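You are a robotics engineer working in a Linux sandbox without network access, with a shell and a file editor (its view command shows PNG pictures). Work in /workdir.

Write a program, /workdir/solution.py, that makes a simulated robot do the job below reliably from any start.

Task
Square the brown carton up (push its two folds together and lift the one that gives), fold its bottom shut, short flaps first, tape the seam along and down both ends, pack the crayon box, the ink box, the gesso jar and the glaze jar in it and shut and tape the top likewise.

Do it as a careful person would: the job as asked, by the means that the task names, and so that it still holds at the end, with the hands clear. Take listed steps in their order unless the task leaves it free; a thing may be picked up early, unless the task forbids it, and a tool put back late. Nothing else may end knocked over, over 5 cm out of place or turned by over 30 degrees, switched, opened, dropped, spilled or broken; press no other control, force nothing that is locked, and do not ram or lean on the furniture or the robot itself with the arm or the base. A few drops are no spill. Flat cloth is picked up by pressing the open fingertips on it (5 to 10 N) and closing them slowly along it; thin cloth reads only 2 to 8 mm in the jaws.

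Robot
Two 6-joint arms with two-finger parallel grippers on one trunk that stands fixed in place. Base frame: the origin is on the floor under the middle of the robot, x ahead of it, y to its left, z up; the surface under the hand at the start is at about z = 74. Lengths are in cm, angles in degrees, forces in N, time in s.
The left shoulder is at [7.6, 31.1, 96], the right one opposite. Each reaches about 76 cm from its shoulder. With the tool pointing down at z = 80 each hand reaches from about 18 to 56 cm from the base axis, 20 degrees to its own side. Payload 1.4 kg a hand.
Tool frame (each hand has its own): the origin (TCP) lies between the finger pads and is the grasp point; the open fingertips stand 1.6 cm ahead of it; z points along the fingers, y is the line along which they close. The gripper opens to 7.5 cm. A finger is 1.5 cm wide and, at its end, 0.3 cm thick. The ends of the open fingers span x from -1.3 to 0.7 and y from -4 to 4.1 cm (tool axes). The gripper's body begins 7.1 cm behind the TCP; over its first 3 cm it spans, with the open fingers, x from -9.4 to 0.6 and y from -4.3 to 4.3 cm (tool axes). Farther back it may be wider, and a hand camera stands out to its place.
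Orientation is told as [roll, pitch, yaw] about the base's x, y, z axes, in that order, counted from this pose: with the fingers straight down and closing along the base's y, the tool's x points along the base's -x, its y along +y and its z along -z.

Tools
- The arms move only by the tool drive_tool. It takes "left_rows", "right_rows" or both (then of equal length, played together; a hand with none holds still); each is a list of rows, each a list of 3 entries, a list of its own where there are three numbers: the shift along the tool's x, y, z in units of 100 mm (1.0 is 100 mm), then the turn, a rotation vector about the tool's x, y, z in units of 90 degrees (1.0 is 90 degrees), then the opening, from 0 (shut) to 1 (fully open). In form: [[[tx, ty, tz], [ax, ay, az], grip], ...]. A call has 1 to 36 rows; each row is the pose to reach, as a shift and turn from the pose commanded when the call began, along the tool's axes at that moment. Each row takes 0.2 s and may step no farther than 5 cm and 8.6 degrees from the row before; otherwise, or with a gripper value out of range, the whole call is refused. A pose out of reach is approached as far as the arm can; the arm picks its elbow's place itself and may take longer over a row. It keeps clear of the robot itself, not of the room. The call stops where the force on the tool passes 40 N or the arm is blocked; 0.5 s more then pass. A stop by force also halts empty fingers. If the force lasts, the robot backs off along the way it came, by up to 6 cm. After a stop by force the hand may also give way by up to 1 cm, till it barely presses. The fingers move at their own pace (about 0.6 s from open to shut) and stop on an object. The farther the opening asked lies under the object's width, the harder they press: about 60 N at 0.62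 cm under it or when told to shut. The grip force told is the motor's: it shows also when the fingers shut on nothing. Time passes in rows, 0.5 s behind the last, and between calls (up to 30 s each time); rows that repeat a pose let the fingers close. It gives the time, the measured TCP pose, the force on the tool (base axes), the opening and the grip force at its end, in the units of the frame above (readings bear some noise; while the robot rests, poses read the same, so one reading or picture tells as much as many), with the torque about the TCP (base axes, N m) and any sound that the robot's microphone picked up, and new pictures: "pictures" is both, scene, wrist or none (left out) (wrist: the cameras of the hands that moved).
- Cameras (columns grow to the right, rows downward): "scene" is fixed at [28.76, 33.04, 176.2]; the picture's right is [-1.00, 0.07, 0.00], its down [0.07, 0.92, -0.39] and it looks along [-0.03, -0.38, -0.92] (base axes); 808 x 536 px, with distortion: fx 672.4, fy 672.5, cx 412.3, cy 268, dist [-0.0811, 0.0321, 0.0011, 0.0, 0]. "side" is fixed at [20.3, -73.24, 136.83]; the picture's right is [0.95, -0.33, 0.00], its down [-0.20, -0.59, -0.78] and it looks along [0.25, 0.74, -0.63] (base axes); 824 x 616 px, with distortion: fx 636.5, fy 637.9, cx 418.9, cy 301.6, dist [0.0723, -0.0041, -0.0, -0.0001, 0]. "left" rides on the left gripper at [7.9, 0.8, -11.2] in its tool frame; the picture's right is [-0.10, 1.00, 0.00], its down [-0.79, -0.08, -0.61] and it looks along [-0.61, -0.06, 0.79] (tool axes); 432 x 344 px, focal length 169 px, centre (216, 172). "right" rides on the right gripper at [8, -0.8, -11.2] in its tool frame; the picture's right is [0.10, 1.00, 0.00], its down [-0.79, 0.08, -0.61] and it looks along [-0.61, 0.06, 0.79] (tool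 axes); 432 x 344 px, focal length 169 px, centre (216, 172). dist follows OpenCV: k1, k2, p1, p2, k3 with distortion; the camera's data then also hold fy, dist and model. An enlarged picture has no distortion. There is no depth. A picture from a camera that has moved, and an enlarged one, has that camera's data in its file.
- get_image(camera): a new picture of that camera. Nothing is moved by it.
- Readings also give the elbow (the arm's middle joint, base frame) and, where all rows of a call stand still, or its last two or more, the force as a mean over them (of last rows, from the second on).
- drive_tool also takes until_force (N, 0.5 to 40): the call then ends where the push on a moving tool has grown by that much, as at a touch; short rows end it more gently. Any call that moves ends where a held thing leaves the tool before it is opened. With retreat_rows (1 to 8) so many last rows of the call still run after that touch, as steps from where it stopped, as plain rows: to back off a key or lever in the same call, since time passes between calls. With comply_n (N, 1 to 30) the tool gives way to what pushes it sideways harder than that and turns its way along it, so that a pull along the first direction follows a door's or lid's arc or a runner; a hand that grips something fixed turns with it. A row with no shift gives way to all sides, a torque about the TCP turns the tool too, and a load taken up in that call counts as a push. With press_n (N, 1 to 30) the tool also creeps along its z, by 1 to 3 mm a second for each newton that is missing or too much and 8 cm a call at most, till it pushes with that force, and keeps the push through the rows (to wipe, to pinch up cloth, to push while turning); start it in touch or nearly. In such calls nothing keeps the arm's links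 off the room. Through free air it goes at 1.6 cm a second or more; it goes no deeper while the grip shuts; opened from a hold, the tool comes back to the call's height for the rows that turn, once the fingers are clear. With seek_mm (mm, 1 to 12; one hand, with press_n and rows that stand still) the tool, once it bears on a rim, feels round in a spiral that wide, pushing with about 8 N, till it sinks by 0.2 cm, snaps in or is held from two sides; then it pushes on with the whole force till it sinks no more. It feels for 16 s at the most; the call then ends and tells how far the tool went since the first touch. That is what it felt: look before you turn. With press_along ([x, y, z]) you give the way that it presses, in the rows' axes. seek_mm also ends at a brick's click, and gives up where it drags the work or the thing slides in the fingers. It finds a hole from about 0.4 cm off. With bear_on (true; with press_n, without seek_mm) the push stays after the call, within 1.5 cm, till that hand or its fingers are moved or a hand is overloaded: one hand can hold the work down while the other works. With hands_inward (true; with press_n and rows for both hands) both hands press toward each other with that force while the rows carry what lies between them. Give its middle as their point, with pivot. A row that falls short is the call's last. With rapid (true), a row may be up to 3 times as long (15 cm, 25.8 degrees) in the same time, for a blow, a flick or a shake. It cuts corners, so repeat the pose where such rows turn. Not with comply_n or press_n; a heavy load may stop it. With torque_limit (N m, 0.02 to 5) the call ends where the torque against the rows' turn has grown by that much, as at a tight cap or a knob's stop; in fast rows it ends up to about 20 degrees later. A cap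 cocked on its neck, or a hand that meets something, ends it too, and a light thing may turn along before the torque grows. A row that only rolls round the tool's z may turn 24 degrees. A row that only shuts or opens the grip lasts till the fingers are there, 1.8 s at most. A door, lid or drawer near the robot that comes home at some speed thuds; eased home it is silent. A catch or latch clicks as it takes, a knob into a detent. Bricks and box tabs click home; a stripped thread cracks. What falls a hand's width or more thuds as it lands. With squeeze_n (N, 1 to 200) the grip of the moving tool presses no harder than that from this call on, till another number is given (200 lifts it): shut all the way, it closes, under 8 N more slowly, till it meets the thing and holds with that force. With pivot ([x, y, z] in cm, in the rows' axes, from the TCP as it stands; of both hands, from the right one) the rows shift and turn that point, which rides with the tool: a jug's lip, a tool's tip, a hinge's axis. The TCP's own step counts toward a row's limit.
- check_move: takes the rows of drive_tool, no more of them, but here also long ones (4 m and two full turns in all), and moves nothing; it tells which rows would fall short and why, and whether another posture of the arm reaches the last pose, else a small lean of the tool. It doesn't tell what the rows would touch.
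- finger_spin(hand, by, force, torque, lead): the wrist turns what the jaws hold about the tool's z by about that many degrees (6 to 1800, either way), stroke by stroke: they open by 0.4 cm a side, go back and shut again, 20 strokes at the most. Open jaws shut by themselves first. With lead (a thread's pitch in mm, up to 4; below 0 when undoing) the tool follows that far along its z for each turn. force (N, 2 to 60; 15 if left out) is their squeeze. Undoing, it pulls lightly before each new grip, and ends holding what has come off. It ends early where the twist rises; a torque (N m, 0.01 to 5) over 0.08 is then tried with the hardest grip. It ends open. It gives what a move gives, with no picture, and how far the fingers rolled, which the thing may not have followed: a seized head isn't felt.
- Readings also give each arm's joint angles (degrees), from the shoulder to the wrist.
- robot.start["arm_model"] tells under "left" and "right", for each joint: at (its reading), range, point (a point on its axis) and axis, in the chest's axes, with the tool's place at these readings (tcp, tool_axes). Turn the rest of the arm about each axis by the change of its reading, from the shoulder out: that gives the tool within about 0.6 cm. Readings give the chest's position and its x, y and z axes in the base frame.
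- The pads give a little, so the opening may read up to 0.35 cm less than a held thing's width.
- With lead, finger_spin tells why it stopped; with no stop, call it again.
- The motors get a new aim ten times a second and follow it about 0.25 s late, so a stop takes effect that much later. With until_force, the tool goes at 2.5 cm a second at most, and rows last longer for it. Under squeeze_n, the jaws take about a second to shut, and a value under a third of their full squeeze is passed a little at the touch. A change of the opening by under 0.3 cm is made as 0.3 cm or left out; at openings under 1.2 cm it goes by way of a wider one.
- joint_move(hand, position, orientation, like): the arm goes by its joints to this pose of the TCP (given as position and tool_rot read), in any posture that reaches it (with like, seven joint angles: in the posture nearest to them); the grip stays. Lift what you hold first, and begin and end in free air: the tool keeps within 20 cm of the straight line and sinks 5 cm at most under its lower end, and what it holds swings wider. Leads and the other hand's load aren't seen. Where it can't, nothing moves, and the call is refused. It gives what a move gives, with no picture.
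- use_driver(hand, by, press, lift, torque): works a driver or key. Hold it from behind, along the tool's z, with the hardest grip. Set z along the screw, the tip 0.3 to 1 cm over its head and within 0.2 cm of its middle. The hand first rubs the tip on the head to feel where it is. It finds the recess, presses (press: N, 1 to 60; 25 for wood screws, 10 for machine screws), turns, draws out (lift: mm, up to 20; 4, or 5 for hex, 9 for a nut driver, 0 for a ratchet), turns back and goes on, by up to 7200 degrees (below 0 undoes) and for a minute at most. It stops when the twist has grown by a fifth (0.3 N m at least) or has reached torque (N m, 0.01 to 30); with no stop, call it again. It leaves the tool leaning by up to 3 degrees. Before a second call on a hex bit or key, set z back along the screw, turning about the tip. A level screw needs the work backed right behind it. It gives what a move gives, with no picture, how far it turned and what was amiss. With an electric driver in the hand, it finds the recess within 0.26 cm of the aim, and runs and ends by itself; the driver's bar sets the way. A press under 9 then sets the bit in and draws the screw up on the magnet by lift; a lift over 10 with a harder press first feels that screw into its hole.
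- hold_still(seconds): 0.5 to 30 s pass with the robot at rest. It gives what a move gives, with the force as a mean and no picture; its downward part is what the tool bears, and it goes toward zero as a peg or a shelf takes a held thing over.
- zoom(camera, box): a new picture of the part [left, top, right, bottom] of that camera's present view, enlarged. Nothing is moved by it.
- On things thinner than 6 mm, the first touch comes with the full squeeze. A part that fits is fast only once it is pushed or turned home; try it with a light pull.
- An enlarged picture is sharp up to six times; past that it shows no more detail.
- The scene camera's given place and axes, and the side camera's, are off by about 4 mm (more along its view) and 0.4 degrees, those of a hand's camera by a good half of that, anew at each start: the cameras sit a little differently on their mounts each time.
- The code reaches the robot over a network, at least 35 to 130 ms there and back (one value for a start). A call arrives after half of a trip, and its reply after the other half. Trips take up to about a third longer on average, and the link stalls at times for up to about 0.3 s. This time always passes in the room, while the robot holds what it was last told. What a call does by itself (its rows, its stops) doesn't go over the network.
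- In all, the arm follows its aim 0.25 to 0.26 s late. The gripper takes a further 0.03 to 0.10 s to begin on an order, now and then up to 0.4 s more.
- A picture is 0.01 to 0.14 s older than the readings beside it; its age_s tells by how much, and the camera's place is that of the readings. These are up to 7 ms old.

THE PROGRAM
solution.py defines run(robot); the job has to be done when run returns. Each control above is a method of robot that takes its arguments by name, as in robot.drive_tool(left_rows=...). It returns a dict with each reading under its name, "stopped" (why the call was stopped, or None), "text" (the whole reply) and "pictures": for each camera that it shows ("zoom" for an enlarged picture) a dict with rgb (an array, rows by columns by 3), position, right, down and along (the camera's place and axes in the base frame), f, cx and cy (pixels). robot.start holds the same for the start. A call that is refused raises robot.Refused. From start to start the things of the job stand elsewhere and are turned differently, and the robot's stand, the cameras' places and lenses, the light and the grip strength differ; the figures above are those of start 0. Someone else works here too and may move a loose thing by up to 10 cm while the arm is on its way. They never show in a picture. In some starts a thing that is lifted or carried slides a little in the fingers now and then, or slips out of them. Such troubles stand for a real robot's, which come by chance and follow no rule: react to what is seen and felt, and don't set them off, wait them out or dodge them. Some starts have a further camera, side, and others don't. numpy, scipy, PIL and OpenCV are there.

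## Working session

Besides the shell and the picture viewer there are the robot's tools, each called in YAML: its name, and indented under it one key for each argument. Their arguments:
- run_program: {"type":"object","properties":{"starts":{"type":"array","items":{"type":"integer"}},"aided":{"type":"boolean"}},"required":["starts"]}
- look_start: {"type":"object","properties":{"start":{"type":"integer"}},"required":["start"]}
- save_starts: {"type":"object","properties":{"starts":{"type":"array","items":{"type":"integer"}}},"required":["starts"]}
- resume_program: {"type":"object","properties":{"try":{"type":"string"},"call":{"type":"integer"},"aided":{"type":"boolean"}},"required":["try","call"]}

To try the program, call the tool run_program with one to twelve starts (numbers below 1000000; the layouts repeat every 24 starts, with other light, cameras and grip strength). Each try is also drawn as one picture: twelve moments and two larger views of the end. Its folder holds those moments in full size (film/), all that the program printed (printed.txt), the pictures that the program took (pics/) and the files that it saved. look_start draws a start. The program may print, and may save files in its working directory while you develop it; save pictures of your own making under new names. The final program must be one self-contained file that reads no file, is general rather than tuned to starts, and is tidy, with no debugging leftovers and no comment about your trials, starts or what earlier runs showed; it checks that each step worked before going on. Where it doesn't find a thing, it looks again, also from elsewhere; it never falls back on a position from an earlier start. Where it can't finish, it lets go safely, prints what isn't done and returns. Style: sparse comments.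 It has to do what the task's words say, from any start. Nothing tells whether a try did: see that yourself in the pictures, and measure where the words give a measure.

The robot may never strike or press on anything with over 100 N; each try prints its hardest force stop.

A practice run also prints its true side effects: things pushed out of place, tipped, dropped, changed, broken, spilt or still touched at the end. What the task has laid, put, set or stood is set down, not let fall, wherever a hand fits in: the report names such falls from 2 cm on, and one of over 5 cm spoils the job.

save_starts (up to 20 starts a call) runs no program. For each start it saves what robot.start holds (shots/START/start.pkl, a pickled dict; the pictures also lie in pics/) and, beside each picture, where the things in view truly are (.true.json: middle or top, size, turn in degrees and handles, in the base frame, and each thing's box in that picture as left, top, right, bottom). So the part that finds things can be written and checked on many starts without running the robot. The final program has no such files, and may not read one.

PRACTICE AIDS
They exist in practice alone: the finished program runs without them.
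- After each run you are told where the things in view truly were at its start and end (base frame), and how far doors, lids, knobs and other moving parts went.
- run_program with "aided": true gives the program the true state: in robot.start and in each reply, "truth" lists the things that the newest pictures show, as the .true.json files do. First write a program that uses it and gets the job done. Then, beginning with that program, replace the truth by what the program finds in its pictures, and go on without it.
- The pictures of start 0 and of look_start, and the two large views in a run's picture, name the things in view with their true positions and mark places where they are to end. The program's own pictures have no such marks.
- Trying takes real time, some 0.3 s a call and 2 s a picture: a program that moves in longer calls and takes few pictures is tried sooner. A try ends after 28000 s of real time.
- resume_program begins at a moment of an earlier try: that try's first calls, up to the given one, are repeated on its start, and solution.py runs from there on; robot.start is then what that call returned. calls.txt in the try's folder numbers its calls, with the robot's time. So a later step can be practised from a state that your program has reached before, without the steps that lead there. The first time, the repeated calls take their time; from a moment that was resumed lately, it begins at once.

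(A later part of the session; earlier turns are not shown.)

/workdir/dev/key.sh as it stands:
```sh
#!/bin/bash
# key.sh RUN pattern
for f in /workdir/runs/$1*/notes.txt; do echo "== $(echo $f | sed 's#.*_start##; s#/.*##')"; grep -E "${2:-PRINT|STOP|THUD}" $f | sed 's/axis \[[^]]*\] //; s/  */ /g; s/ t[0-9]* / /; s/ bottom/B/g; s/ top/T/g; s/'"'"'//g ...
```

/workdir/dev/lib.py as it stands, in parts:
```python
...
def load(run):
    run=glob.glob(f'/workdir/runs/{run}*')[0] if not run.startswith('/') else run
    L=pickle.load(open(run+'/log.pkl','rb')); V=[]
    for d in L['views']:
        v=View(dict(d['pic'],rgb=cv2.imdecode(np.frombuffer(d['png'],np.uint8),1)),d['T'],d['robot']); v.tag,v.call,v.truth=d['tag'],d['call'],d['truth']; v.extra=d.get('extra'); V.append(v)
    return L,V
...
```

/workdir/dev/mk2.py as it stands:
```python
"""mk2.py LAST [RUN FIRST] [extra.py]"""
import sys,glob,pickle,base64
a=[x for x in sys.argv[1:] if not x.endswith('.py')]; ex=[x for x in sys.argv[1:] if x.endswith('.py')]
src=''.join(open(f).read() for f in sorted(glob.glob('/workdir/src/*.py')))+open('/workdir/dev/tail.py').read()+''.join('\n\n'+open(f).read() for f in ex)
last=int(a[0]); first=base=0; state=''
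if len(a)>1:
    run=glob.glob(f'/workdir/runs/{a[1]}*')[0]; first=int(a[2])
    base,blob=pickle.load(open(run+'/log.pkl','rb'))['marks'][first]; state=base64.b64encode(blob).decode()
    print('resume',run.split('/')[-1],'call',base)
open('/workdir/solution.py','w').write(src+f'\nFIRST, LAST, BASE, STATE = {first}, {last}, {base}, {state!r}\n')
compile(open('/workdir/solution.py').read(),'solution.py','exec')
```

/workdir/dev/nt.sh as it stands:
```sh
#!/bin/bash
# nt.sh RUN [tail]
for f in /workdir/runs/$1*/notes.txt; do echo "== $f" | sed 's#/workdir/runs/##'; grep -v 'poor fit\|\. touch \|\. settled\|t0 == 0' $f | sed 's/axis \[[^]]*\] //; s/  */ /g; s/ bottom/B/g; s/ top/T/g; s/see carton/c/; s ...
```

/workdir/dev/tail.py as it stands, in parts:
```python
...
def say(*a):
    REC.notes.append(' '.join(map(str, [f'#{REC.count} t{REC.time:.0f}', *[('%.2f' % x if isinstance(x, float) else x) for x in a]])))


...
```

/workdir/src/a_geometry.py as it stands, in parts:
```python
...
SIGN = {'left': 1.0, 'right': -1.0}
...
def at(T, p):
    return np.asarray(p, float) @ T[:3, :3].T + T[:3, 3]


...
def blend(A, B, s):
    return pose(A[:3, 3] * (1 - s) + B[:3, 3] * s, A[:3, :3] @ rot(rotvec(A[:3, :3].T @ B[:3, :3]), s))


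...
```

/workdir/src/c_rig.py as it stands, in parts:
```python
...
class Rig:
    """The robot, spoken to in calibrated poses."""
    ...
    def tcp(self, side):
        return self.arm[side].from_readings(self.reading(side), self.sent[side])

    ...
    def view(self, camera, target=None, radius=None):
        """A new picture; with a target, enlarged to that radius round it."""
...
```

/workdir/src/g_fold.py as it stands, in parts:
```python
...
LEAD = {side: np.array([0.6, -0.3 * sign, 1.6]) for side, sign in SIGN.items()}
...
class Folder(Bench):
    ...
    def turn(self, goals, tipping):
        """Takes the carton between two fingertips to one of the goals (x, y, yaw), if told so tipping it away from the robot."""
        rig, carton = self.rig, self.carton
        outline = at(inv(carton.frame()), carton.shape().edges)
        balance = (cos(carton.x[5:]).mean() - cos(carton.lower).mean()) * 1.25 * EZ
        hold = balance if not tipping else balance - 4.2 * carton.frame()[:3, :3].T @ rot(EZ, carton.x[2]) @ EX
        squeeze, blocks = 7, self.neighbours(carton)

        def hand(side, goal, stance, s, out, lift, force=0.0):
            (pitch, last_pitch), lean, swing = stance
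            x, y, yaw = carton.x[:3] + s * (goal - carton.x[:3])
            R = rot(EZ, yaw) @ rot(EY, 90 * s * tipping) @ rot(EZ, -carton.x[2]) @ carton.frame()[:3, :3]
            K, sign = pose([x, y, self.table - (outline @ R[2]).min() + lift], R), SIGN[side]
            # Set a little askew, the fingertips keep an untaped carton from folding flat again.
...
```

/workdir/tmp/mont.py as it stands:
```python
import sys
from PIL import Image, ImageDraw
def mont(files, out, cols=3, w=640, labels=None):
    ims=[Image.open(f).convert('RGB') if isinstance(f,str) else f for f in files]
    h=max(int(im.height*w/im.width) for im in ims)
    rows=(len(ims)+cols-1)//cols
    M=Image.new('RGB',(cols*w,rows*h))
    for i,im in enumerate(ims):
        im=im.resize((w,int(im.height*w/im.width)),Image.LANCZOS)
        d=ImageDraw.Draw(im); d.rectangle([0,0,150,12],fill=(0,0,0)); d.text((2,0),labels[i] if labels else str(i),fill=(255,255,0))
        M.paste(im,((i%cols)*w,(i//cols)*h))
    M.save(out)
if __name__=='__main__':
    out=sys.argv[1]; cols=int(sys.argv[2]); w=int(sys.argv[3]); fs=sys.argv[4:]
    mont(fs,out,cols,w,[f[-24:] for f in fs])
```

```bash
cd /workdir; dev/key.sh 057; dev/nt.sh 057_start72 40
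```

```text
== 49
== 50
== 51
== 52
== 53
== 54
== 55
#359 STOP stopped in row 13 (right hand): the held thing left the tool
#359 THUD drive_tool
#359 !a move was cut short: stopped in row 13 (right hand): the held thing left the tool
== 57
== 58
#160 STOP stopped in row 5 (right hand): the held thing left the tool
#160 !a move was cut short: stopped in row 5 (right hand): the held thing left the tool
#325 STOP stopped in row 14 (left hand): the held thing left the tool
#325 THUD drive_tool
#325 !a move was cut short: stopped in row 14 (left hand): the held thing left the tool
#551 !a pose is out of reach of the right arm.
#551 PRINT Once more: a pose is out of reach of the right arm.
#551 PRINT Once more: a pose is out of reach of the right arm.
== 59
== 72
#89 !there is no room or reach to take the carton.
#94 !there is no room or reach to take the carton.
#99 !there is no room or reach to take the carton.
== 80
#108 STOP stopped in row 21 (right hand): the force on the tool passed its limit at 41 N (the readings are from after the stop)
#108 !a move was cut short: stopped in row 21 (right hand): the force on the tool passed its limit at 41 N (the readings are from after the stop)
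#160 !a pose is out of reach of the left arm.
#165 !a pose is out of reach of the left arm.
#170 !a pose is out of reach of the left arm.
#175 !a pose is out of reach of the left arm.
== 057_start72/notes.txt
#50 t80 table 74.05 front 23.00 leaflet [ 53.8 -16.32 0 74.05] (cart, [34.2, -16.6, -10.6]) (tape, [50.2, -46.1, -4.0]) (cray, [37.8, 13.2, -56.5]) (ink , [48.2, 13.1, -80.5]) (gess, [26.9, 9.7, 0.0])
#50 t80 == 1 square the carton up
#55 t104 c [ 34.3 -16.7 -10.65 74.05 1.6 0 0 0 0 ] q 0.58 3 true [ 35.3 -16.85 74.65] corner 2.00 yaw -101.00 {}
#62 t117  touching [ 4.02 -0.3 0.39] [ 4.08 -37.73 0.96]
#63 t124  slack -0.38
#74 t157 c [ 36.15 -15.6 -1.95 74.05 90.8 0 0 0 0 ] q 0.50 3 true [ 37.2 -15.2 82.35] corner 86.60 yaw -92.00 {}
#74 t157 == 2 turn itsB up
#79 t189 c [ 36.2 -15.35 -1.95 74.05 90.8 0 0 0 0 ] q 0.47 3 true [ 37.2 -15.2 82.35] corner 86.60 yaw -92.00 {}
#79 t189  stances [ 41 -11.5 0 ] ((62, -5), 40, 0) ((70, 15), 48, 0)
#89 t213  tip -191.74 -52.87
#89 t213 c [ 34.1 -13.45 -39.6 74.05 88.4 0 0 0 0 ] q 0.54 3 true [ 35.3 -13.45 82.35] age 2 corner 85.00 yaw -130.00 {}
#89 t213 PRINT Trying again: there is no room or reach to take the carton.
#94 t228  tip 156.98 156.98
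#94 t228 c [ 34.2 -13.55 -39.75 74.05 88.4 0 0 0 0 ] q 0.48 3 true [ 35.3 -13.45 82.35] corner 85.00 yaw -130.00 {}
#94 t228 PRINT Trying again: there is no room or reach to take the carton.
#99 t242  tip 148.40 148.40
#99 t242 c [ 34.15 -13.45 -39.75 74.05 88.4 0 0 0 0 ] q 0.47 3 true [ 35.3 -13.45 82.35] corner 85.00 yaw -130.00 {}
#99 t242 PRINT Trying again: there is no room or reach to take the carton.
#104 t258  tip 149.89 149.89
#104 t258 c [ 34.15 -13.45 -39.75 74.05 88.4 0 0 0 0 ] q 0.47 3 true [ 35.3 -13.45 82.35] corner 85.00 yaw -130.00 {}
#104 t258 Traceback (most recent call last):
 File "solution.py", line 2002, in run
 STEPS[k][1](job)
 ~~~~~~~~~~~^^^^^
 File "solution.py", line 1806, in tip
 self.achieve(lambda: self.turn(spots() if spots else self.spots(depth), True), done)
 ~~~~~~~~~~~~^^^^^^^^^^^^^^^^^^^^^^^^^^^^^^^^^^^^^^^^^^^^^^^^^^^^^^^^^^^^^^^^^^^^^^^^
 File "solution.py", line 1785, in achieve
 raise Trouble(it did not work in several tries)
<run_path>.Trouble: it did not work in several tries
```

View /workdir/runs/057_start72/film.png

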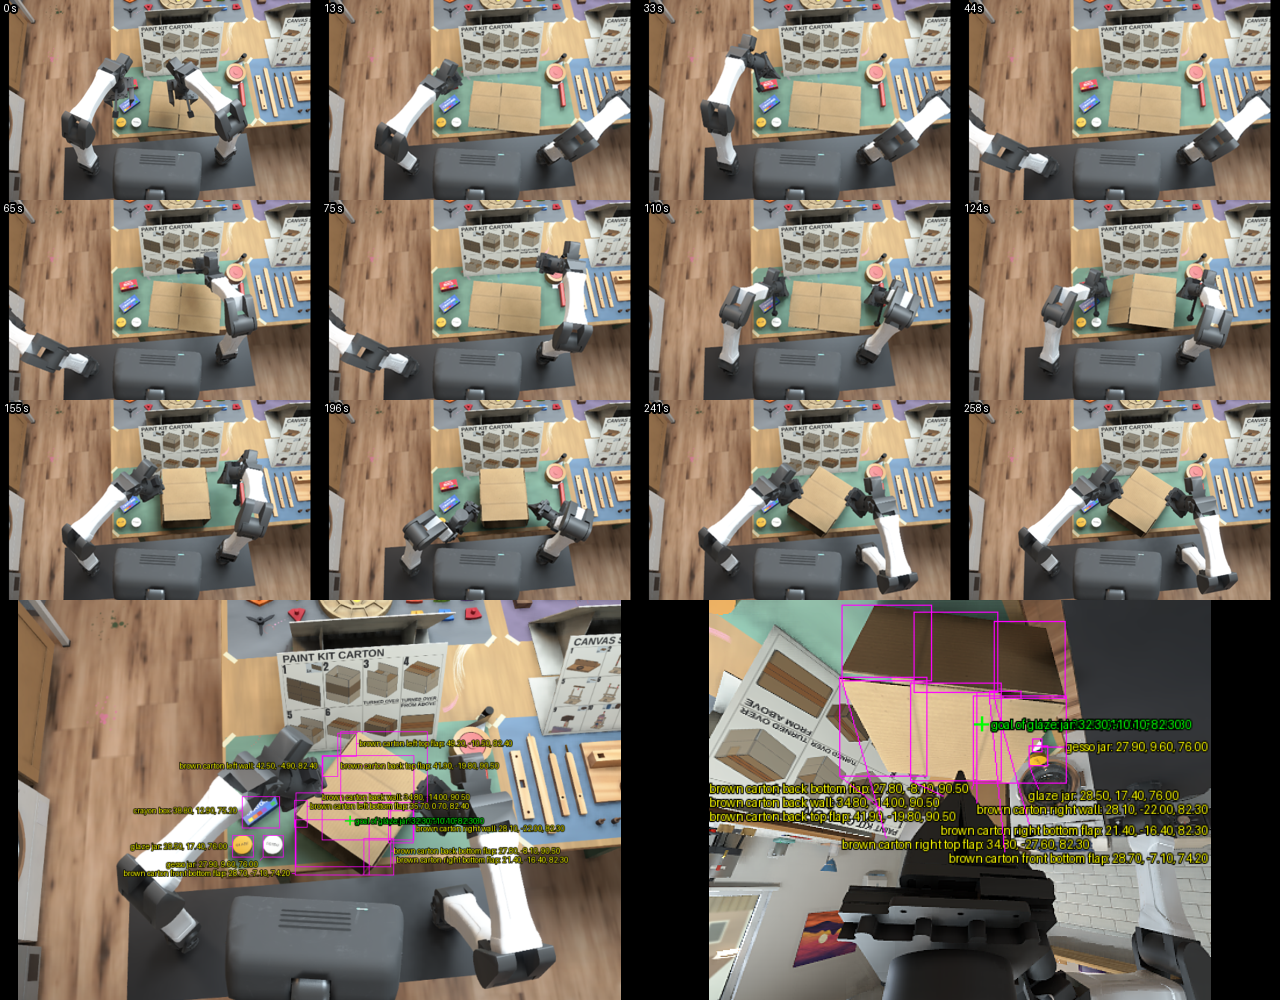

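```bash
cd /workdir; ls runs/057_start72/film; python3 - <<'E'
exec(open('/workdir/dev/lib.py').read())
L,V=load('057_start72')
for r in L['log']:
    if 75<=r['call']<=86 and 'left_position' in r:
        print(r['call'],r['name'],'%.1f'%r['time'],r['left_position'],r['left_tool_rot'],r['left_contact_force'],'|',r['right_position'],r['right_tool_rot'],r['right_contact_force'],r.get('heard'))
E
cat dev/last.py; grep -h "stances" runs/057*/notes.txt | grep "\[" | cut -c1-120 | sed -n 1,60p
```

```text
00_0s.png
01_13s.png
02_33s.png
03_44s.png
04_65s.png
05_75s.png
06_110s.png
07_124s.png
08_155s.png
09_196s.png
10_241s.png
11_258s.png
75 drive_tool 185.9 [31.59, 0.03, 89.33] [-20.8, -72.8, -23.6] [0.4, 0.1, 1.4] | [25.64, -25.32, 104.89] [0.3, -30.3, 44.7] [0.5, 0.8, -0.4] None
76 drive_tool 188.6 [31.58, 0.04, 89.32] [-20.7, -72.8, -23.7] [0.2, -0.5, 1.1] | [30.92, -32.04, 87.28] [20.2, -73.4, 27.5] [-0.9, 0.3, 0.7] None
80 drive_tool 193.2 [31.54, -1.31, 85.3] [-21.4, -72.8, -23.0] [0.3, 0.4, 0.1] | [31.21, -30.4, 83.29] [18.9, -74.0, 28.4] [-0.3, 0.7, -0.1] None
81 drive_tool 196.0 [31.28, -4.02, 85.44] [-25.5, -72.7, -19.3] [0.1, 7.7, 0.4] | [31.2, -27.62, 83.34] [24.4, -74.4, 22.6] [0.0, -6.4, 1.0] None
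82 drive_tool 203.2 [41.68, -1.51, 94.93] [-45.6, -9.1, -9.4] [-2.5, 0.4, -0.2] | [41.87, -22.69, 93.98] [49.5, -20.8, 5.4] [-1.3, -0.2, -0.5] None
83 drive_tool 205.1 [41.6, -0.17, 93.07] [-41.8, -7.9, -9.5] [0.8, -0.5, 0.2] | [42.34, -23.96, 92.25] [44.2, -21.5, 7.6] [0.2, 0.6, 0.3] None
84 drive_tool 206.3 [41.62, 3.03, 92.88] [-41.5, -8.1, -9.4] [0.2, 0.7, -0.2] | [42.29, -27.11, 92.14] [43.8, -21.4, 7.5] [-0.5, 0.4, 0.3] None
85 drive_tool 209.3 [35.36, 1.49, 111.05] [3.6, -35.5, -72.4] [-0.5, 0.0, 0.1] | [42.38, -27.13, 92.16] [43.8, -21.5, 7.5] [-0.3, -0.1, -0.5] None
86 drive_tool 212.8 [35.36, 1.49, 111.07] [3.6, -35.5, -72.4] [-0.1, 0.2, 0.2] | [33.5, -19.55, 105.62] [0.1, -30.8, 44.8] [-0.4, -0.4, 0.3] None
"""last.py RUN N | call,call: the last N kept views"""
exec(open('/workdir/dev/lib.py').read())
L,V=load(sys.argv[1]); a=sys.argv[2]
V=[v for v in V if v.call in list(map(int,a.strip(',').split(',')))] if ',' in a else V[-int(a):]
w=int(os.environ.get('W',480)); h=w*3//4; n=min(3,len(V)); W=Image.new('RGB',(w*n,h*((len(V)+n-1)//n)))
for i,v in enumerate(V):
    im=Image.fromarray(v.rgb).resize((w,h),Image.BICUBIC); ImageDraw.Draw(im).text((2,2),f'{v.call} {v.tag}',fill=(255,0,255)); W.paste(im,(w*(i%n),h*(i//n)))
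W.save('/workdir/tmp/ov.png')
#81 t195    . stances [ 41.  -11.5   0. ] ((62, -5), 40, 0) ((62, -5), 40, 0)
#213 t533    . stances [ 41.  -11.5   0. ] ((30, 30), 33, 0) ((30, 30), 33, 0.4)
#228 t564    . stances [ 41.  -11.5   0. ] ((62, -5), 40, 0) ((62, -5), 40, 0)
#243 t601    . stances [ 41.  -20.5  10. ] ((62, -5), 40, 0) ((62, 5), 40, 0.4)
#83 t192    . stances [ 46.  -11.5   0. ] ((62, -5), 40, 0) ((62, 5), 40, 0)
#217 t522    . stances [ 46.  -11.5   0. ] ((30, 30), 40, 0) ((45, 45), 33, 0.4)
#232 t551    . stances [ 46.  -11.5   0. ] ((62, -5), 40, 0) ((62, -5), 40, 0)
#247 t590    . stances [ 42. -22.  15.] ((62, -5), 40, 0) ((70, 15), 40, 0.4)
#79 t189    . stances [ 41.  -11.5   0. ] ((62, -5), 40, 0) ((62, -5), 40, 0)
#212 t524    . stances [ 41.  -11.5   0. ] ((30, 30), 33, 0) ((30, 30), 33, 0.4)
#227 t555    . stances [ 41.  -11.5   0. ] ((62, -5), 40, 0) ((62, -5), 40, 0)
#242 t596    . stances [ 44.  -17.5  20. ] ((62, -5), 40, 0) ((62, 20), 40, 0)
#79 t207    . stances [ 46.  -11.5   0. ] ((62, -5), 40, 0) ((62, 5), 40, 0)
#212 t540    . stances [ 46.  -11.5   0. ] ((30, 30), 40, 0) ((45, 45), 40, 0.4)
#227 t571    . stances [ 46.  -11.5   0. ] ((62, -5), 40, 0) ((62, -5), 40, 0)
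#242 t611    . stances [ 45.  -17.5  20. ] ((62, -5), 40, 0) ((62, 5), 33, 0.4)
#84 t206    . stances [ 41. -13.   0.] ((62, -5), 40, 0) ((62, -5), 40, 0)
#217 t550    . stances [ 41. -13.   0.] ((30, 30), 33, 0) ((30, 30), 33, 0.4)
#232 t581    . stances [ 41. -13.   0.] ((62, -5), 40, 0) ((62, -5), 40, 0)
#247 t623    . stances [ 42.  -20.5  10. ] ((62, -5), 40, 0) ((62, 5), 40, 0.4)
#79 t193    . stances [ 41.  -11.5   0. ] ((62, -5), 40, 0) ((62, -5), 40, 0)
#211 t531    . stances [ 41.  -11.5   0. ] ((30, 30), 33, 0) ((30, 30), 40, 0.4)
#226 t562    . stances [ 41.  -11.5   0. ] ((62, -5), 40, 0) ((62, -5), 40, 0)
#241 t601    . stances [ 44.  -17.5  20. ] ((62, -5), 40, 0) ((55, 5), 33, 0.4)
#101 t270    . stances [ 41.  -14.5   0. ] ((62, -5), 33, 0) ((62, -5), 33, 0)
#235 t606    . stances [ 41.  -14.5   0. ] ((30, 30), 40, 0) ((30, 30), 33, 0.4)
#250 t638    . stances [ 41.  -14.5   0. ] ((62, -5), 40, 0) ((62, -5), 40, 0)
#265 t679    . stances [ 40.  -23.5  10. ] ((62, -5), 40, 0) ((62, 5), 40, 0.4)
#79 t192    . stances [ 42.  -11.5   0. ] ((62, -5), 40, 0) ((62, 5), 40, 0)
#212 t533    . stances [ 42.  -11.5   0. ] ((30, 30), 33, 0) ((30, 30), 33, 0.4)
#227 t567    . stances [ 42.  -11.5   0. ] ((62, -5), 40, 0) ((62, -5), 40, 0)
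#242 t609    . stances [ 41.  -17.5  20. ] ((62, -5), 40, 0) ((62, 5), 33, 0.4)
#402 t932    . stances [ 45. -16.   0.] ((30, 30), 40, 0) ((30, 30), 40, 0)
#79 t194    . stances [ 42.  -11.5   0. ] ((62, -5), 40, 0) ((62, -5), 40, 0)
#230 t573    . stances [ 42.  -11.5   0. ] ((30, 30), 33, 0) ((30, 30), 33, 0.4)
#245 t602    . stances [ 42.  -11.5   0. ] ((62, -5), 40, 0) ((62, -5), 40, 0)
#260 t643    . stances [ 42. -19.  15.] ((62, -5), 40, 0) ((62, 5), 33, 0.4)
#452 t1022    . stances [ 44.  -17.5   8. ] ((30, 30), 40, 0) ((30, 30), 40, 0)
#83 t203    . stances [ 41.  -14.5   0. ] ((62, -5), 40, 0) ((62, -5), 33, 0)
#215 t537    . stances [ 41.  -14.5   0. ] ((30, 30), 33, 0) ((30, 30), 33, 0.4)
#230 t566    . stances [ 41.  -14.5   0. ] ((62, -5), 40, 0) ((62, -5), 40, 0)
#245 t606    . stances [ 41.  -20.5  10. ] ((62, -5), 40, 0) ((62, 5), 40, 0.4)
#79 t189    . stances [ 41.  -11.5   0. ] ((62, -5), 40, 0) ((70, 15), 48, 0)
#81 t198    . stances [ 46. -19.   0.] ((62, -5), 48, 0) ((70, 15), 40, 0)
#96 t239    . stances [ 46. -19.   0.] ((30, 30), 40, 0) ((30, 30), 40, 0)
```

```bash
cd /workdir; cat > tmp/h_split.py <<'E'
def _split():
    glide = Rig.glide
    def glide2(self, *stations, **k):
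        if len(stations) == 16 and k.get('deg') == 4:
            for i in range(0, 16, 2):
                glide(self, *stations[i:i + 2], **k)
                self.view('scene', np.array([40, -14, 85]), 28)
                T = REC.truth
                say('  part', i, [at(self.tcp(s), LEAD[s]) for s in SIGN], self.now['left_contact_force'], self.now['right_contact_force'],
                    {n: (np.array(t['centre']), t.get('now')) for n, t in T.items() if n in ('left wall', 'right wall', 'right bottom flap') and t['call'] == REC.count})
        else:
            glide(self, *stations, **k)
    Rig.glide = glide2
_split()
E
python3 dev/mk2.py 2 057_start72 2 tmp/h_split.py
```

```text
resume 057_start72 call 74
```

resume_program:
  try: "057_start72"
  call: 74
  aided: true

```text
start 72: the program ran to its end; ended at 233 s after 45 calls; force stops 0; side effects: none; picture: runs/058_start72/film.png
truly, at the start (base frame, cm): brown carton middle [36.8, -9.0, 74.2], turned -101.0 degrees; crayon box middle [38.8, 12.9, 75.2], turned -56.0 degrees; brown carton inside top [32.4, -8.2, 82.3], turned -101.0 degrees; ink box middle [49.2, 12.9, 75.8], turned -81.0 degrees; gesso jar middle [27.9, 9.6, 76.0], turned -103.0 degrees; glaze jar middle [28.5, 17.4, 76.0], turned -85.0 degrees; brown carton front bottom flap middle [27.8, -7.3, 74.2], turned to 0.0 degrees (shut 90.0, open 0.0); brown carton left bottom flap middle [28.7, -4.4, 74.8], turned to 0.0 degrees (shut 90.0, open 0.0); brown carton left wall middle [37.3, -6.0, 74.8], turned to 2.0 degrees (shut 90.0, open 0.0); brown carton back bottom flap middle [24.9, -23.0, 75.1], turned to 0.0 degrees (shut 90.0, open 0.0); brown carton back wall middle [33.8, -24.7, 75.1], turned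 to 178.0 degrees (shut 90.0, open 0.0); brown carton front top flap middle [45.8, -10.7, 74.2], turned to 0.0 degrees (shut 90.0, open 0.0); brown carton left top flap middle [45.9, -7.6, 74.8], turned to 0.0 degrees (shut 90.0, open 0.0); brown carton back top flap middle [42.8, -26.4, 75.1], turned to 0.0 degrees (shut 90.0, open 0.0); leaflet middle [64.1, -16.5, 87.3], turned -90.0 degrees; red tape gun middle [47.3, -46.8, 76.9], turned -4.0 degrees
truly, at the end (base frame, cm): brown carton middle [35.5, -13.2, 74.2], turned -129.0 degrees; crayon box middle [38.8, 12.9, 75.2], turned -56.0 degrees; brown carton inside top [32.0, -10.4, 82.3], turned -129.0 degrees; ink box middle [49.2, 12.9, 75.8], turned -81.0 degrees; gesso jar middle [27.9, 9.6, 76.0], turned -103.0 degrees; glaze jar middle [28.5, 17.4, 76.0], turned -85.0 degrees; brown carton back bottom flap middle [27.8, -8.2, 90.5], turned to 0.0 degrees (shut 90.0, open 0.0); brown carton back wall middle [34.9, -14.0, 90.5], turned to 93.5 degrees (shut 90.0, open 0.0); brown carton right wall middle [28.1, -22.3, 82.3], turned to 86.5 degrees (shut 90.0, open 0.0); brown carton left bottom flap middle [35.5, 0.6, 82.4], turned to -0.0 degrees (shut 90.0, open 0.0); brown carton back top flap middle [41.9, -19.8, 90.5], turned to 0.0 degrees (shut 90.0, open 0.0); brown carton right bottom flap middle [21.3, -16.7, 82.3], turned to 0.0 degrees (shut 90.0, open 0.0); brown carton right top flap middle [34.9, -27.8, 82.3], turned to -0.0 degrees (shut 90.0, open 0.0); brown carton left wall middle [42.3, -5.0, 82.4], turned to 86.5 degrees (shut 90.0, open 0.0); brown carton left top flap middle [49.0, -10.5, 82.4], turned to -0.0 degrees (shut 90.0, open 0.0); brown carton front bottom flap middle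 [28.4, -7.5, 74.2], turned to 0.9 degrees (shut 90.0, open 0.0)
truly, parts that move: brown carton front bottom flap turns from 90 (shut) to 0 (open) degrees: 0 at the start, 0 to 1 on the way, 0.9 at the end; brown carton left bottom flap turns from 90 (shut) to 0 (open) degrees: 0 at the start, 0 to 0 on the way, -0 at the end; brown carton left wall turns from 90 (shut) to 0 (open) degrees: 2 at the start, 2 to 135 on the way, 86.5 at the end; brown carton back bottom flap turns from 90 (shut) to 0 (open) degrees: 0 at the start, 0 to 0 on the way, 0 at the end; brown carton back wall turns from 90 (shut) to 0 (open) degrees: 178 at the start, 45 to 178 on the way, 93.5 at the end; brown carton front top flap turns from 90 (shut) to 0 (open) degrees: 0 at the start, 0 to 1.1 on the way, 1.1 at the end; brown carton left top flap turns from 90 (shut) to 0 (open) degrees: 0 at the start, 0 to 0 on the way, -0 at the end; brown carton back top flap turns from 90 (shut) to 0 (open) degrees: 0 at the start, 0 to 0 on the way, 0 at the end
FAILED 2 Trouble('it did not work in several tries')
```

```bash
cd /workdir; grep "part" runs/058_start72/notes.txt | sed 's/array//g; s/  */ /g' | cut -c1-330; python3 - <<'E'
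exec(open('/workdir/dev/lib.py').read())
L,V=load('058_start72'); print([(v.call,v.tag) for v in V][:14])
E
W=420 python3 dev/last.py 058_start72 83,85,87,89,91,93
```

```text
#83 t172 part 0 [([33. , -3.47, 85.69]), ([ 32.12, -26.1 , 86.7 ])] [-0.5, 6.5, -2.2] [0.0, -7.0, -1.1] {'right bottom flap': (([ 28.5, -26. , 87.2]), -0.0), 'left wall': (([37.9, -4. , 85.1]), 95.9), 'right wall': (([ 37. , -26.4, 85.2]), 95.9)}
#85 t174 part 2 [([33.96, -2.98, 88.37]), ([ 33.1 , -25.63, 89.59])] [0.1, 6.3, -2.1] [-0.6, -5.4, -1.1] {'right bottom flap': (([ 29.4, -25.5, 90.9]), -0.0), 'left wall': (([38.6, -3.6, 87.1]), 96.7), 'right wall': (([ 37.3, -26. , 87.1]), 96.7)}
#87 t175 part 4 [([34.68, -2.52, 90.98]), ([ 34.36, -25.16, 91.67])] [-0.4, 8.0, -0.5] [-0.2, -6.5, 0.5] {'right bottom flap': (([ 31. , -25.2, 93.8]), -0.0), 'left wall': (([38.9, -3.1, 89. ]), 98.2), 'right wall': (([ 37.9, -25.4, 88.5]), 98.2)}
#89 t177 part 6 [([35.6 , -3.47, 93.7 ]), ([ 35.01, -23.68, 93.74])] [2.0, -0.8, -0.3] [-0.4, 0.2, -0.1] {'right bottom flap': (([ 21.3, -17.3, 82.7]), 0.0), 'left wall': (([41.8, -4.7, 82.5]), 86.5), 'right wall': (([ 28.3, -22.6, 82.5]), 86.5)}
#91 t178 part 8 [([36.74, -3.27, 95.03]), ([ 36.4 , -22.78, 95.03])] [-1.2, 0.5, 0.1] [-2.0, 0.3, -0.4] {'right bottom flap': (([ 21.3, -16.7, 82.3]), 0.0), 'left wall': (([42.3, -5. , 82.4]), 86.5), 'right wall': (([ 28.1, -22.3, 82.3]), 86.5)}
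#93 t180 part 10 [([38.01, -2.69, 95.03]), ([ 37.9 , -22.4 , 95.24])] [-0.7, 0.1, -0.4] [-0.6, 0.3, -0.1] {'right bottom flap': (([ 21.3, -16.7, 82.3]), 0.0), 'left wall': (([42.3, -5. , 82.4]), 86.5), 'right wall': (([ 28.1, -22.3, 82.3]), 86.5)}
#95 t181 part 12 [([39.45, -2.16, 94.4 ]), ([ 39.61, -21.87, 94.73])] [-2.4, 0.7, 0.3] [-1.0, -0.7, 0.7] {'right bottom flap': (([ 21.3, -16.7, 82.3]), 0.0), 'left wall': (([42.3, -5. , 82.4]), 86.5), 'right wall': (([ 28.1, -22.3, 82.3]), 86.5)}
#97 t183 part 14 [([40.64, -1.57, 93.18]), ([ 41.15, -21.3 , 93.25])] [1.9, 0.2, 0.5] [-1.1, 0.6, -0.1] {'right bottom flap': (([ 21.3, -16.7, 82.3]), 0.0), 'left wall': (([42.3, -5. , 82.4]), 86.5), 'right wall': (([ 28.1, -22.3, 82.3]), 86.5)}
[(77, 'scene'), (78, 'left'), (79, 'right'), (83, 'scene'), (85, 'scene'), (87, 'scene'), (89, 'scene'), (91, 'scene'), (93, 'scene'), (95, 'scene'), (97, 'scene'), (102, 'scene'), (103, 'left'), (104, 'right')]
```

View /workdir/tmp/ov.png

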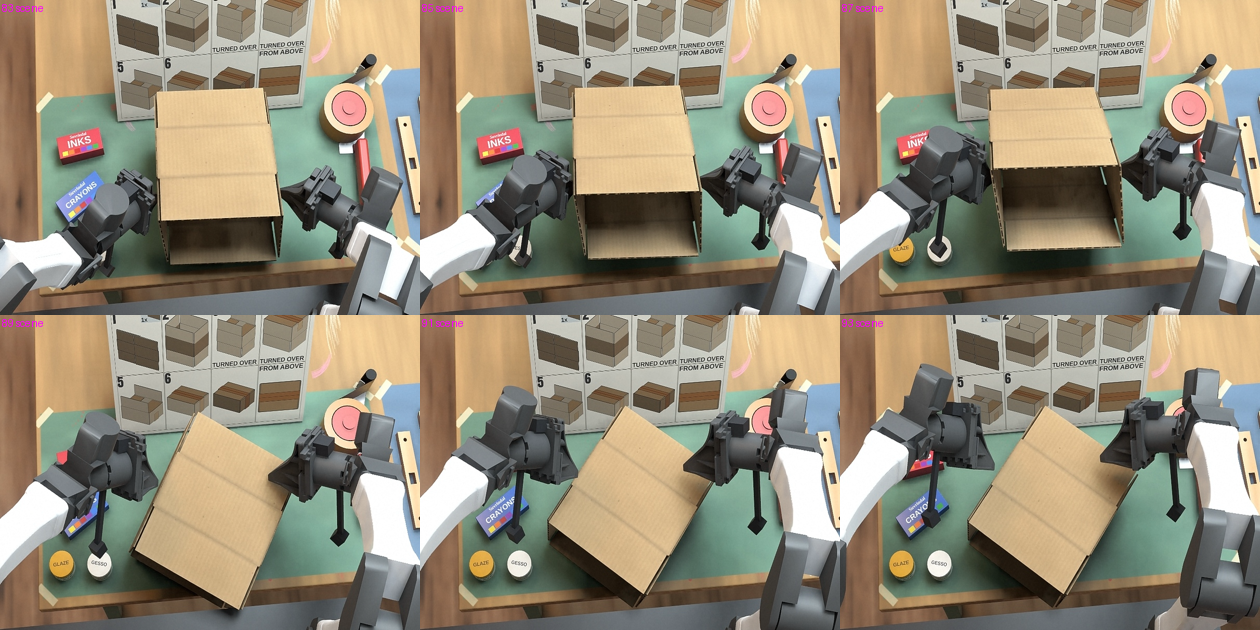

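```bash
cd /workdir; cat > tmp/h_split.py <<'E'
def _split():
    glide = Rig.glide
    def glide2(self, *stations, **k):
        if len(stations) == 16 and k.get('deg') == 4:
            glide(self, *stations[:5], **k)
            seq = [stations[4]] + [{s: blend(stations[i][s], stations[i + 1][s], f) for s in SIGN} for i in range(4, 8) for f in (0.33, 0.67, 1)]
            for i, st in enumerate(seq):
                glide(self, st, **k)
                self.view('scene', np.array([40, -14, 85]), 24); self.view('left'); self.view('right')
                T = REC.truth
                say('  part', i, [at(self.tcp(s), LEAD[s]) for s in SIGN], self.now['left_contact_force'], self.now['right_contact_force'],
                    {n: (np.array(t['centre']), t.get('now')) for n, t in T.items() if n in ('left wall', 'right wall') and t['call'] >= REC.count - 2})
            raise KeyError
        else:
            glide(self, *stations, **k)
    Rig.glide = glide2
_split()
E
python3 dev/mk2.py 2 057_start72 2 tmp/h_split.py
```

```text
resume 057_start72 call 74
```

resume_program:
  try: "057_start72"
  call: 74
  aided: true

```text
start 72: the program ran to its end; ended at 188 s after 60 calls; force stops 0; side effects: none; picture: runs/059_start72/film.png
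truly, at the start (base frame, cm): brown carton middle [36.8, -9.0, 74.2], turned -101.0 degrees; crayon box middle [38.8, 12.9, 75.2], turned -56.0 degrees; brown carton inside top [32.4, -8.2, 82.3], turned -101.0 degrees; ink box middle [49.2, 12.9, 75.8], turned -81.0 degrees; gesso jar middle [27.9, 9.6, 76.0], turned -103.0 degrees; glaze jar middle [28.5, 17.4, 76.0], turned -85.0 degrees; brown carton front bottom flap middle [27.8, -7.3, 74.2], turned to 0.0 degrees (shut 90.0, open 0.0); brown carton left bottom flap middle [28.7, -4.4, 74.8], turned to 0.0 degrees (shut 90.0, open 0.0); brown carton left wall middle [37.3, -6.0, 74.8], turned to 2.0 degrees (shut 90.0, open 0.0); brown carton back bottom flap middle [24.9, -23.0, 75.1], turned to 0.0 degrees (shut 90.0, open 0.0); brown carton back wall middle [33.8, -24.7, 75.1], turned to 178.0 degrees (shut 90.0, open 0.0); brown carton front top flap middle [45.8, -10.7, 74.2], turned to 0.0 degrees (shut 90.0, open 0.0); brown carton left top flap middle [45.9, -7.6, 74.8], turned to 0.0 degrees (shut 90.0, open 0.0); brown carton back top flap middle [42.8, -26.4, 75.1], turned to 0.0 degrees (shut 90.0, open 0.0); leaflet middle [64.1, -16.5, 87.3], turned -90.0 degrees; red tape gun middle [47.3, -46.8, 76.9], turned -4.0 degrees
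truly, at the end (base frame, cm): brown carton middle [35.2, -14.4, 74.2], turned -130.0 degrees; crayon box middle [38.8, 12.9, 75.2], turned -56.0 degrees; ink box middle [49.2, 12.9, 75.8], turned -81.0 degrees; gesso jar middle [27.9, 9.6, 76.0], turned -103.0 degrees; glaze jar middle [28.5, 17.4, 76.0], turned -85.0 degrees; brown carton back top flap middle [41.5, -21.1, 90.5], turned to 0.0 degrees (shut 90.0, open 0.0); brown carton back wall middle [34.5, -15.3, 90.5], turned to 94.1 degrees (shut 90.0, open 0.0); brown carton back bottom flap middle [27.5, -9.4, 90.5], turned to 0.0 degrees (shut 90.0, open 0.0); brown carton left bottom flap middle [35.4, -0.6, 82.4], turned to -0.0 degrees (shut 90.0, open 0.0); brown carton right top flap middle [34.3, -29.0, 82.3], turned to -0.0 degrees (shut 90.0, open 0.0); brown carton left wall middle [42.1, -6.3, 82.4], turned to 85.9 degrees (shut 90.0, open 0.0); brown carton right wall middle [27.6, -23.4, 82.3], turned to 85.9 degrees (shut 90.0, open 0.0); brown carton left top flap middle [48.7, -11.9, 82.4], turned to -0.0 degrees (shut 90.0, open 0.0); brown carton right bottom flap middle [21.0, -17.7, 82.3], turned to -0.0 degrees (shut 90.0, open 0.0); brown carton front top flap middle [42.2, -20.3, 74.3], turned to 1.1 degrees (shut 90.0, open 0.0); brown carton front bottom flap middle [28.2, -8.5, 74.2], turned to 1.0 degrees (shut 90.0, open 0.0)
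truly, parts that move: brown carton front bottom flap turns from 90 (shut) to 0 (open) degrees: 0 at the start, 0 to 1 on the way, 1 at the end; brown carton left bottom flap turns from 90 (shut) to 0 (open) degrees: 0 at the start, 0 to 0 on the way, -0 at the end; brown carton left wall turns from 90 (shut) to 0 (open) degrees: 2 at the start, 2 to 111.2 on the way, 85.9 at the end; brown carton back bottom flap turns from 90 (shut) to 0 (open) degrees: 0 at the start, 0 to 0 on the way, 0 at the end; brown carton back wall turns from 90 (shut) to 0 (open) degrees: 178 at the start, 68.8 to 178 on the way, 94.1 at the end; brown carton front top flap turns from 90 (shut) to 0 (open) degrees: 0 at the start, 0 to 1.1 on the way, 1.1 at the end; brown carton left top flap turns from 90 (shut) to 0 (open) degrees: 0 at the start, 0 to 0 on the way, -0 at the end; brown carton back top flap turns from 90 (shut) to 0 (open) degrees: 0 at the start, 0 to 0 on the way, 0 at the end
FAILED 2 KeyError()
```

```bash
cd /workdir; grep "part" runs/059_start72/notes.txt | sed 's/array//g; s/  */ /g' | cut -c1-330
```

```text
#86 t175 part 0 [([34.25, -2.75, 89.73]), ([ 33.8 , -25.4 , 90.77])] [0.7, 6.8, -1.6] [-0.5, -6.6, -0.5] {'left wall': (([38.6, -3.3, 88. ]), 97.2), 'right wall': (([ 37.6, -25.7, 87.9]), 97.2)}
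#90 t176 part 1 [([34.41, -2.69, 90.05]), ([ 33.97, -25.31, 91.2 ])] [0.8, 5.6, -0.9] [-1.3, -5.6, 0.2] {'left wall': (([38.7, -3.3, 88.2]), 97.2), 'right wall': (([ 37.7, -25.6, 88.2]), 97.2)}
#94 t177 part 2 [([34.68, -2.56, 90.52]), ([ 34.16, -25.19, 91.45])] [-0.6, 8.3, -2.3] [-2.0, -5.4, 1.2] {'left wall': (([38.9, -3.2, 88.6]), 98.3), 'right wall': (([ 37.7, -25.5, 88.4]), 98.3)}
#98 t178 part 3 [([34.79, -2.48, 90.9 ]), ([ 34.47, -25.16, 91.8 ])] [-0.9, 6.3, -1.4] [-0.2, -4.7, -0.2] {'left wall': (([39. , -3.1, 88.9]), 98.4), 'right wall': (([ 37.8, -25.4, 88.5]), 98.4)}
#102 t179 part 4 [([34.96, -2.46, 91.25]), ([ 34.6 , -25.03, 92.03])] [-0.8, 7.4, -1.0] [-1.5, -5.5, -0.3] {'left wall': (([39.1, -3. , 89.1]), 98.8), 'right wall': (([ 37.9, -25.4, 88.7]), 98.8)}
#106 t180 part 5 [([35.11, -2.43, 91.62]), ([ 34.94, -25.04, 92.34])] [-0.3, 7.1, -0.4] [-0.6, -5.4, -1.4] {'left wall': (([39.2, -3. , 89.4]), 99.2), 'right wall': (([ 38. , -25.3, 88.8]), 99.2)}
#110 t181 part 6 [([35.01, -2.87, 92.23]), ([ 34.84, -24.53, 92.79])] [-1.2, 2.7, -0.4] [-1.7, -0.6, -0.2] {'left wall': (([41.8, -6.2, 82.4]), 85.9), 'right wall': (([ 27.7, -23.5, 82.4]), 85.9)}
#114 t182 part 7 [([35.02, -4.01, 93.6 ]), ([ 34.51, -23.76, 93.58])] [-0.3, 1.0, -0.6] [-0.6, 0.9, -0.2] {'left wall': (([42.1, -6.3, 82.4]), 85.9), 'right wall': (([ 27.6, -23.4, 82.3]), 85.9)}
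#118 t184 part 8 [([35.24, -3.98, 93.88]), ([ 34.63, -23.51, 93.97])] [-2.3, 1.0, -0.5] [-1.1, 0.8, -1.0] {'left wall': (([42.1, -6.3, 82.4]), 85.9), 'right wall': (([ 27.6, -23.4, 82.3]), 85.9)}
#122 t184 part 9 [([35.5 , -3.93, 94.14]), ([ 34.93, -23.31, 94.25])] [-0.9, 0.6, 0.2] [-1.1, 0.3, -1.0] {'left wall': (([42.1, -6.3, 82.4]), 85.9), 'right wall': (([ 27.6, -23.4, 82.3]), 85.9)}
#126 t186 part 10 [([35.68, -3.78, 94.36]), ([ 35.03, -23.22, 94.42])] [-0.2, -0.1, 0.2] [-0.7, 1.1, -0.8] {'left wall': (([42.1, -6.3, 82.4]), 85.9), 'right wall': (([ 27.6, -23.4, 82.3]), 85.9)}
#130 t187 part 11 [([35.92, -3.7 , 94.41]), ([ 35.3 , -23.18, 94.44])] [-1.6, 1.0, -1.1] [-2.4, 0.7, -0.2] {'left wall': (([42.1, -6.3, 82.4]), 85.9), 'right wall': (([ 27.6, -23.4, 82.3]), 85.9)}
#134 t188 part 12 [([36.12, -3.58, 94.62]), ([ 35.51, -23.07, 94.75])] [-1.1, 1.2, -0.4] [-1.6, 0.1, 0.0] {'left wall': (([42.1, -6.3, 82.4]), 85.9), 'right wall': (([ 27.6, -23.4, 82.3]), 85.9)}
```

```bash
cd /workdir; W=520 python3 dev/last.py 059_start72 85,86,104,105,106,110
```

```text
(no output)
```

View /workdir/tmp/ov.png

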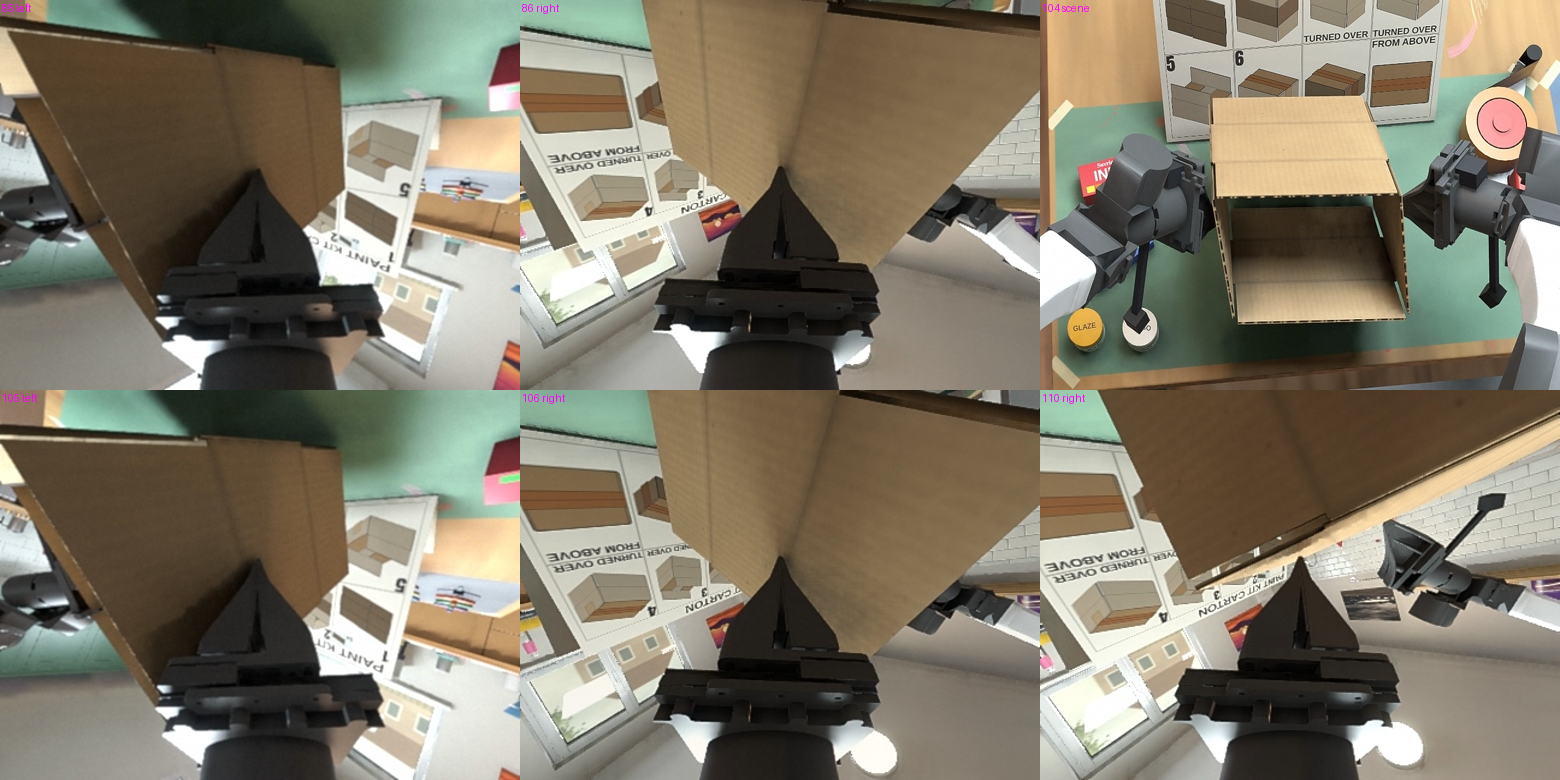

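```bash
cd /workdir; sed -i 's/balance - 4.2 \* carton.frame()/balance - 3.2 * carton.frame()/' src/g_fold.py; python3 dev/mk2.py 2 057_start72 2
```

```text
resume 057_start72 call 74
```

resume_program:
  try: "057_start72"
  call: 74
  aided: true

```text
start 72: the program ran to its end; ended at 229 s after 30 calls; force stops 0; side effects: none; picture: runs/060_start72/film.png
truly, at the start (base frame, cm): brown carton middle [36.8, -9.0, 74.2], turned -101.0 degrees; crayon box middle [38.8, 12.9, 75.2], turned -56.0 degrees; brown carton inside top [32.4, -8.2, 82.3], turned -101.0 degrees; ink box middle [49.2, 12.9, 75.8], turned -81.0 degrees; gesso jar middle [27.9, 9.6, 76.0], turned -103.0 degrees; glaze jar middle [28.5, 17.4, 76.0], turned -85.0 degrees; brown carton front bottom flap middle [27.8, -7.3, 74.2], turned to 0.0 degrees (shut 90.0, open 0.0); brown carton left bottom flap middle [28.7, -4.4, 74.8], turned to 0.0 degrees (shut 90.0, open 0.0); brown carton left wall middle [37.3, -6.0, 74.8], turned to 2.0 degrees (shut 90.0, open 0.0); brown carton back bottom flap middle [24.9, -23.0, 75.1], turned to 0.0 degrees (shut 90.0, open 0.0); brown carton back wall middle [33.8, -24.7, 75.1], turned to 178.0 degrees (shut 90.0, open 0.0); brown carton front top flap middle [45.8, -10.7, 74.2], turned to 0.0 degrees (shut 90.0, open 0.0); brown carton left top flap middle [45.9, -7.6, 74.8], turned to 0.0 degrees (shut 90.0, open 0.0); brown carton back top flap middle [42.8, -26.4, 75.1], turned to 0.0 degrees (shut 90.0, open 0.0); leaflet middle [64.1, -16.5, 87.3], turned -90.0 degrees; red tape gun middle [47.3, -46.8, 76.9], turned -4.0 degrees
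truly, at the end (base frame, cm): brown carton middle [36.0, -14.1, 74.2], turned -126.0 degrees; crayon box middle [38.8, 12.9, 75.2], turned -56.0 degrees; brown carton inside top [32.4, -11.5, 82.3], turned -126.0 degrees; ink box middle [49.2, 12.9, 75.8], turned -81.0 degrees; gesso jar middle [27.9, 9.6, 76.0], turned -103.0 degrees; glaze jar middle [28.5, 17.4, 76.0], turned -85.0 degrees; brown carton back wall middle [34.2, -16.6, 90.2], turned to 101.4 degrees (shut 90.0, open 0.0); brown carton back bottom flap middle [26.8, -11.2, 90.2], turned to 0.2 degrees (shut 90.0, open 0.0); brown carton back top flap middle [41.5, -22.0, 90.1], turned to 1.6 degrees (shut 90.0, open 0.0); brown carton right wall middle [28.5, -24.4, 82.2], turned to 78.6 degrees (shut 90.0, open 0.0); brown carton right bottom flap middle [21.4, -19.2, 82.2], turned to -0.0 degrees (shut 90.0, open 0.0); brown carton right top flap middle [35.5, -29.6, 82.2], turned to -0.0 degrees (shut 90.0, open 0.0); brown carton left bottom flap middle [34.6, -1.2, 82.2], turned to 1.0 degrees (shut 90.0, open 0.0); brown carton left wall middle [41.7, -6.4, 82.2], turned to 78.6 degrees (shut 90.0, open 0.0); brown carton front bottom flap middle [28.7, -8.7, 74.2], turned to 0.6 degrees (shut 90.0, open 0.0); brown carton left top flap middle [48.8, -11.5, 82.2], turned to -0.0 degrees (shut 90.0, open 0.0)
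truly, parts that move: brown carton front bottom flap turns from 90 (shut) to 0 (open) degrees: 0 at the start, 0 to 0.6 on the way, 0.6 at the end; brown carton left bottom flap turns from 90 (shut) to 0 (open) degrees: 0 at the start, 0 to 1 on the way, 1 at the end; brown carton left wall turns from 90 (shut) to 0 (open) degrees: 2 at the start, 2 to 94.7 on the way, 78.6 at the end; brown carton back bottom flap turns from 90 (shut) to 0 (open) degrees: 0 at the start, 0 to 0.2 on the way, 0.2 at the end; brown carton back wall turns from 90 (shut) to 0 (open) degrees: 178 at the start, 85.3 to 178 on the way, 101.4 at the end; brown carton front top flap turns from 90 (shut) to 0 (open) degrees: 0 at the start, 0 to 1.3 on the way, 1.3 at the end; brown carton left top flap turns from 90 (shut) to 0 (open) degrees: 0 at the start, 0 to 0 on the way, -0 at the end; brown carton back top flap turns from 90 (shut) to 0 (open) degrees: 0 at the start, 0 to 1.8 on the way, 1.6 at the end
FAILED 2 Trouble('it did not work in several tries')
```

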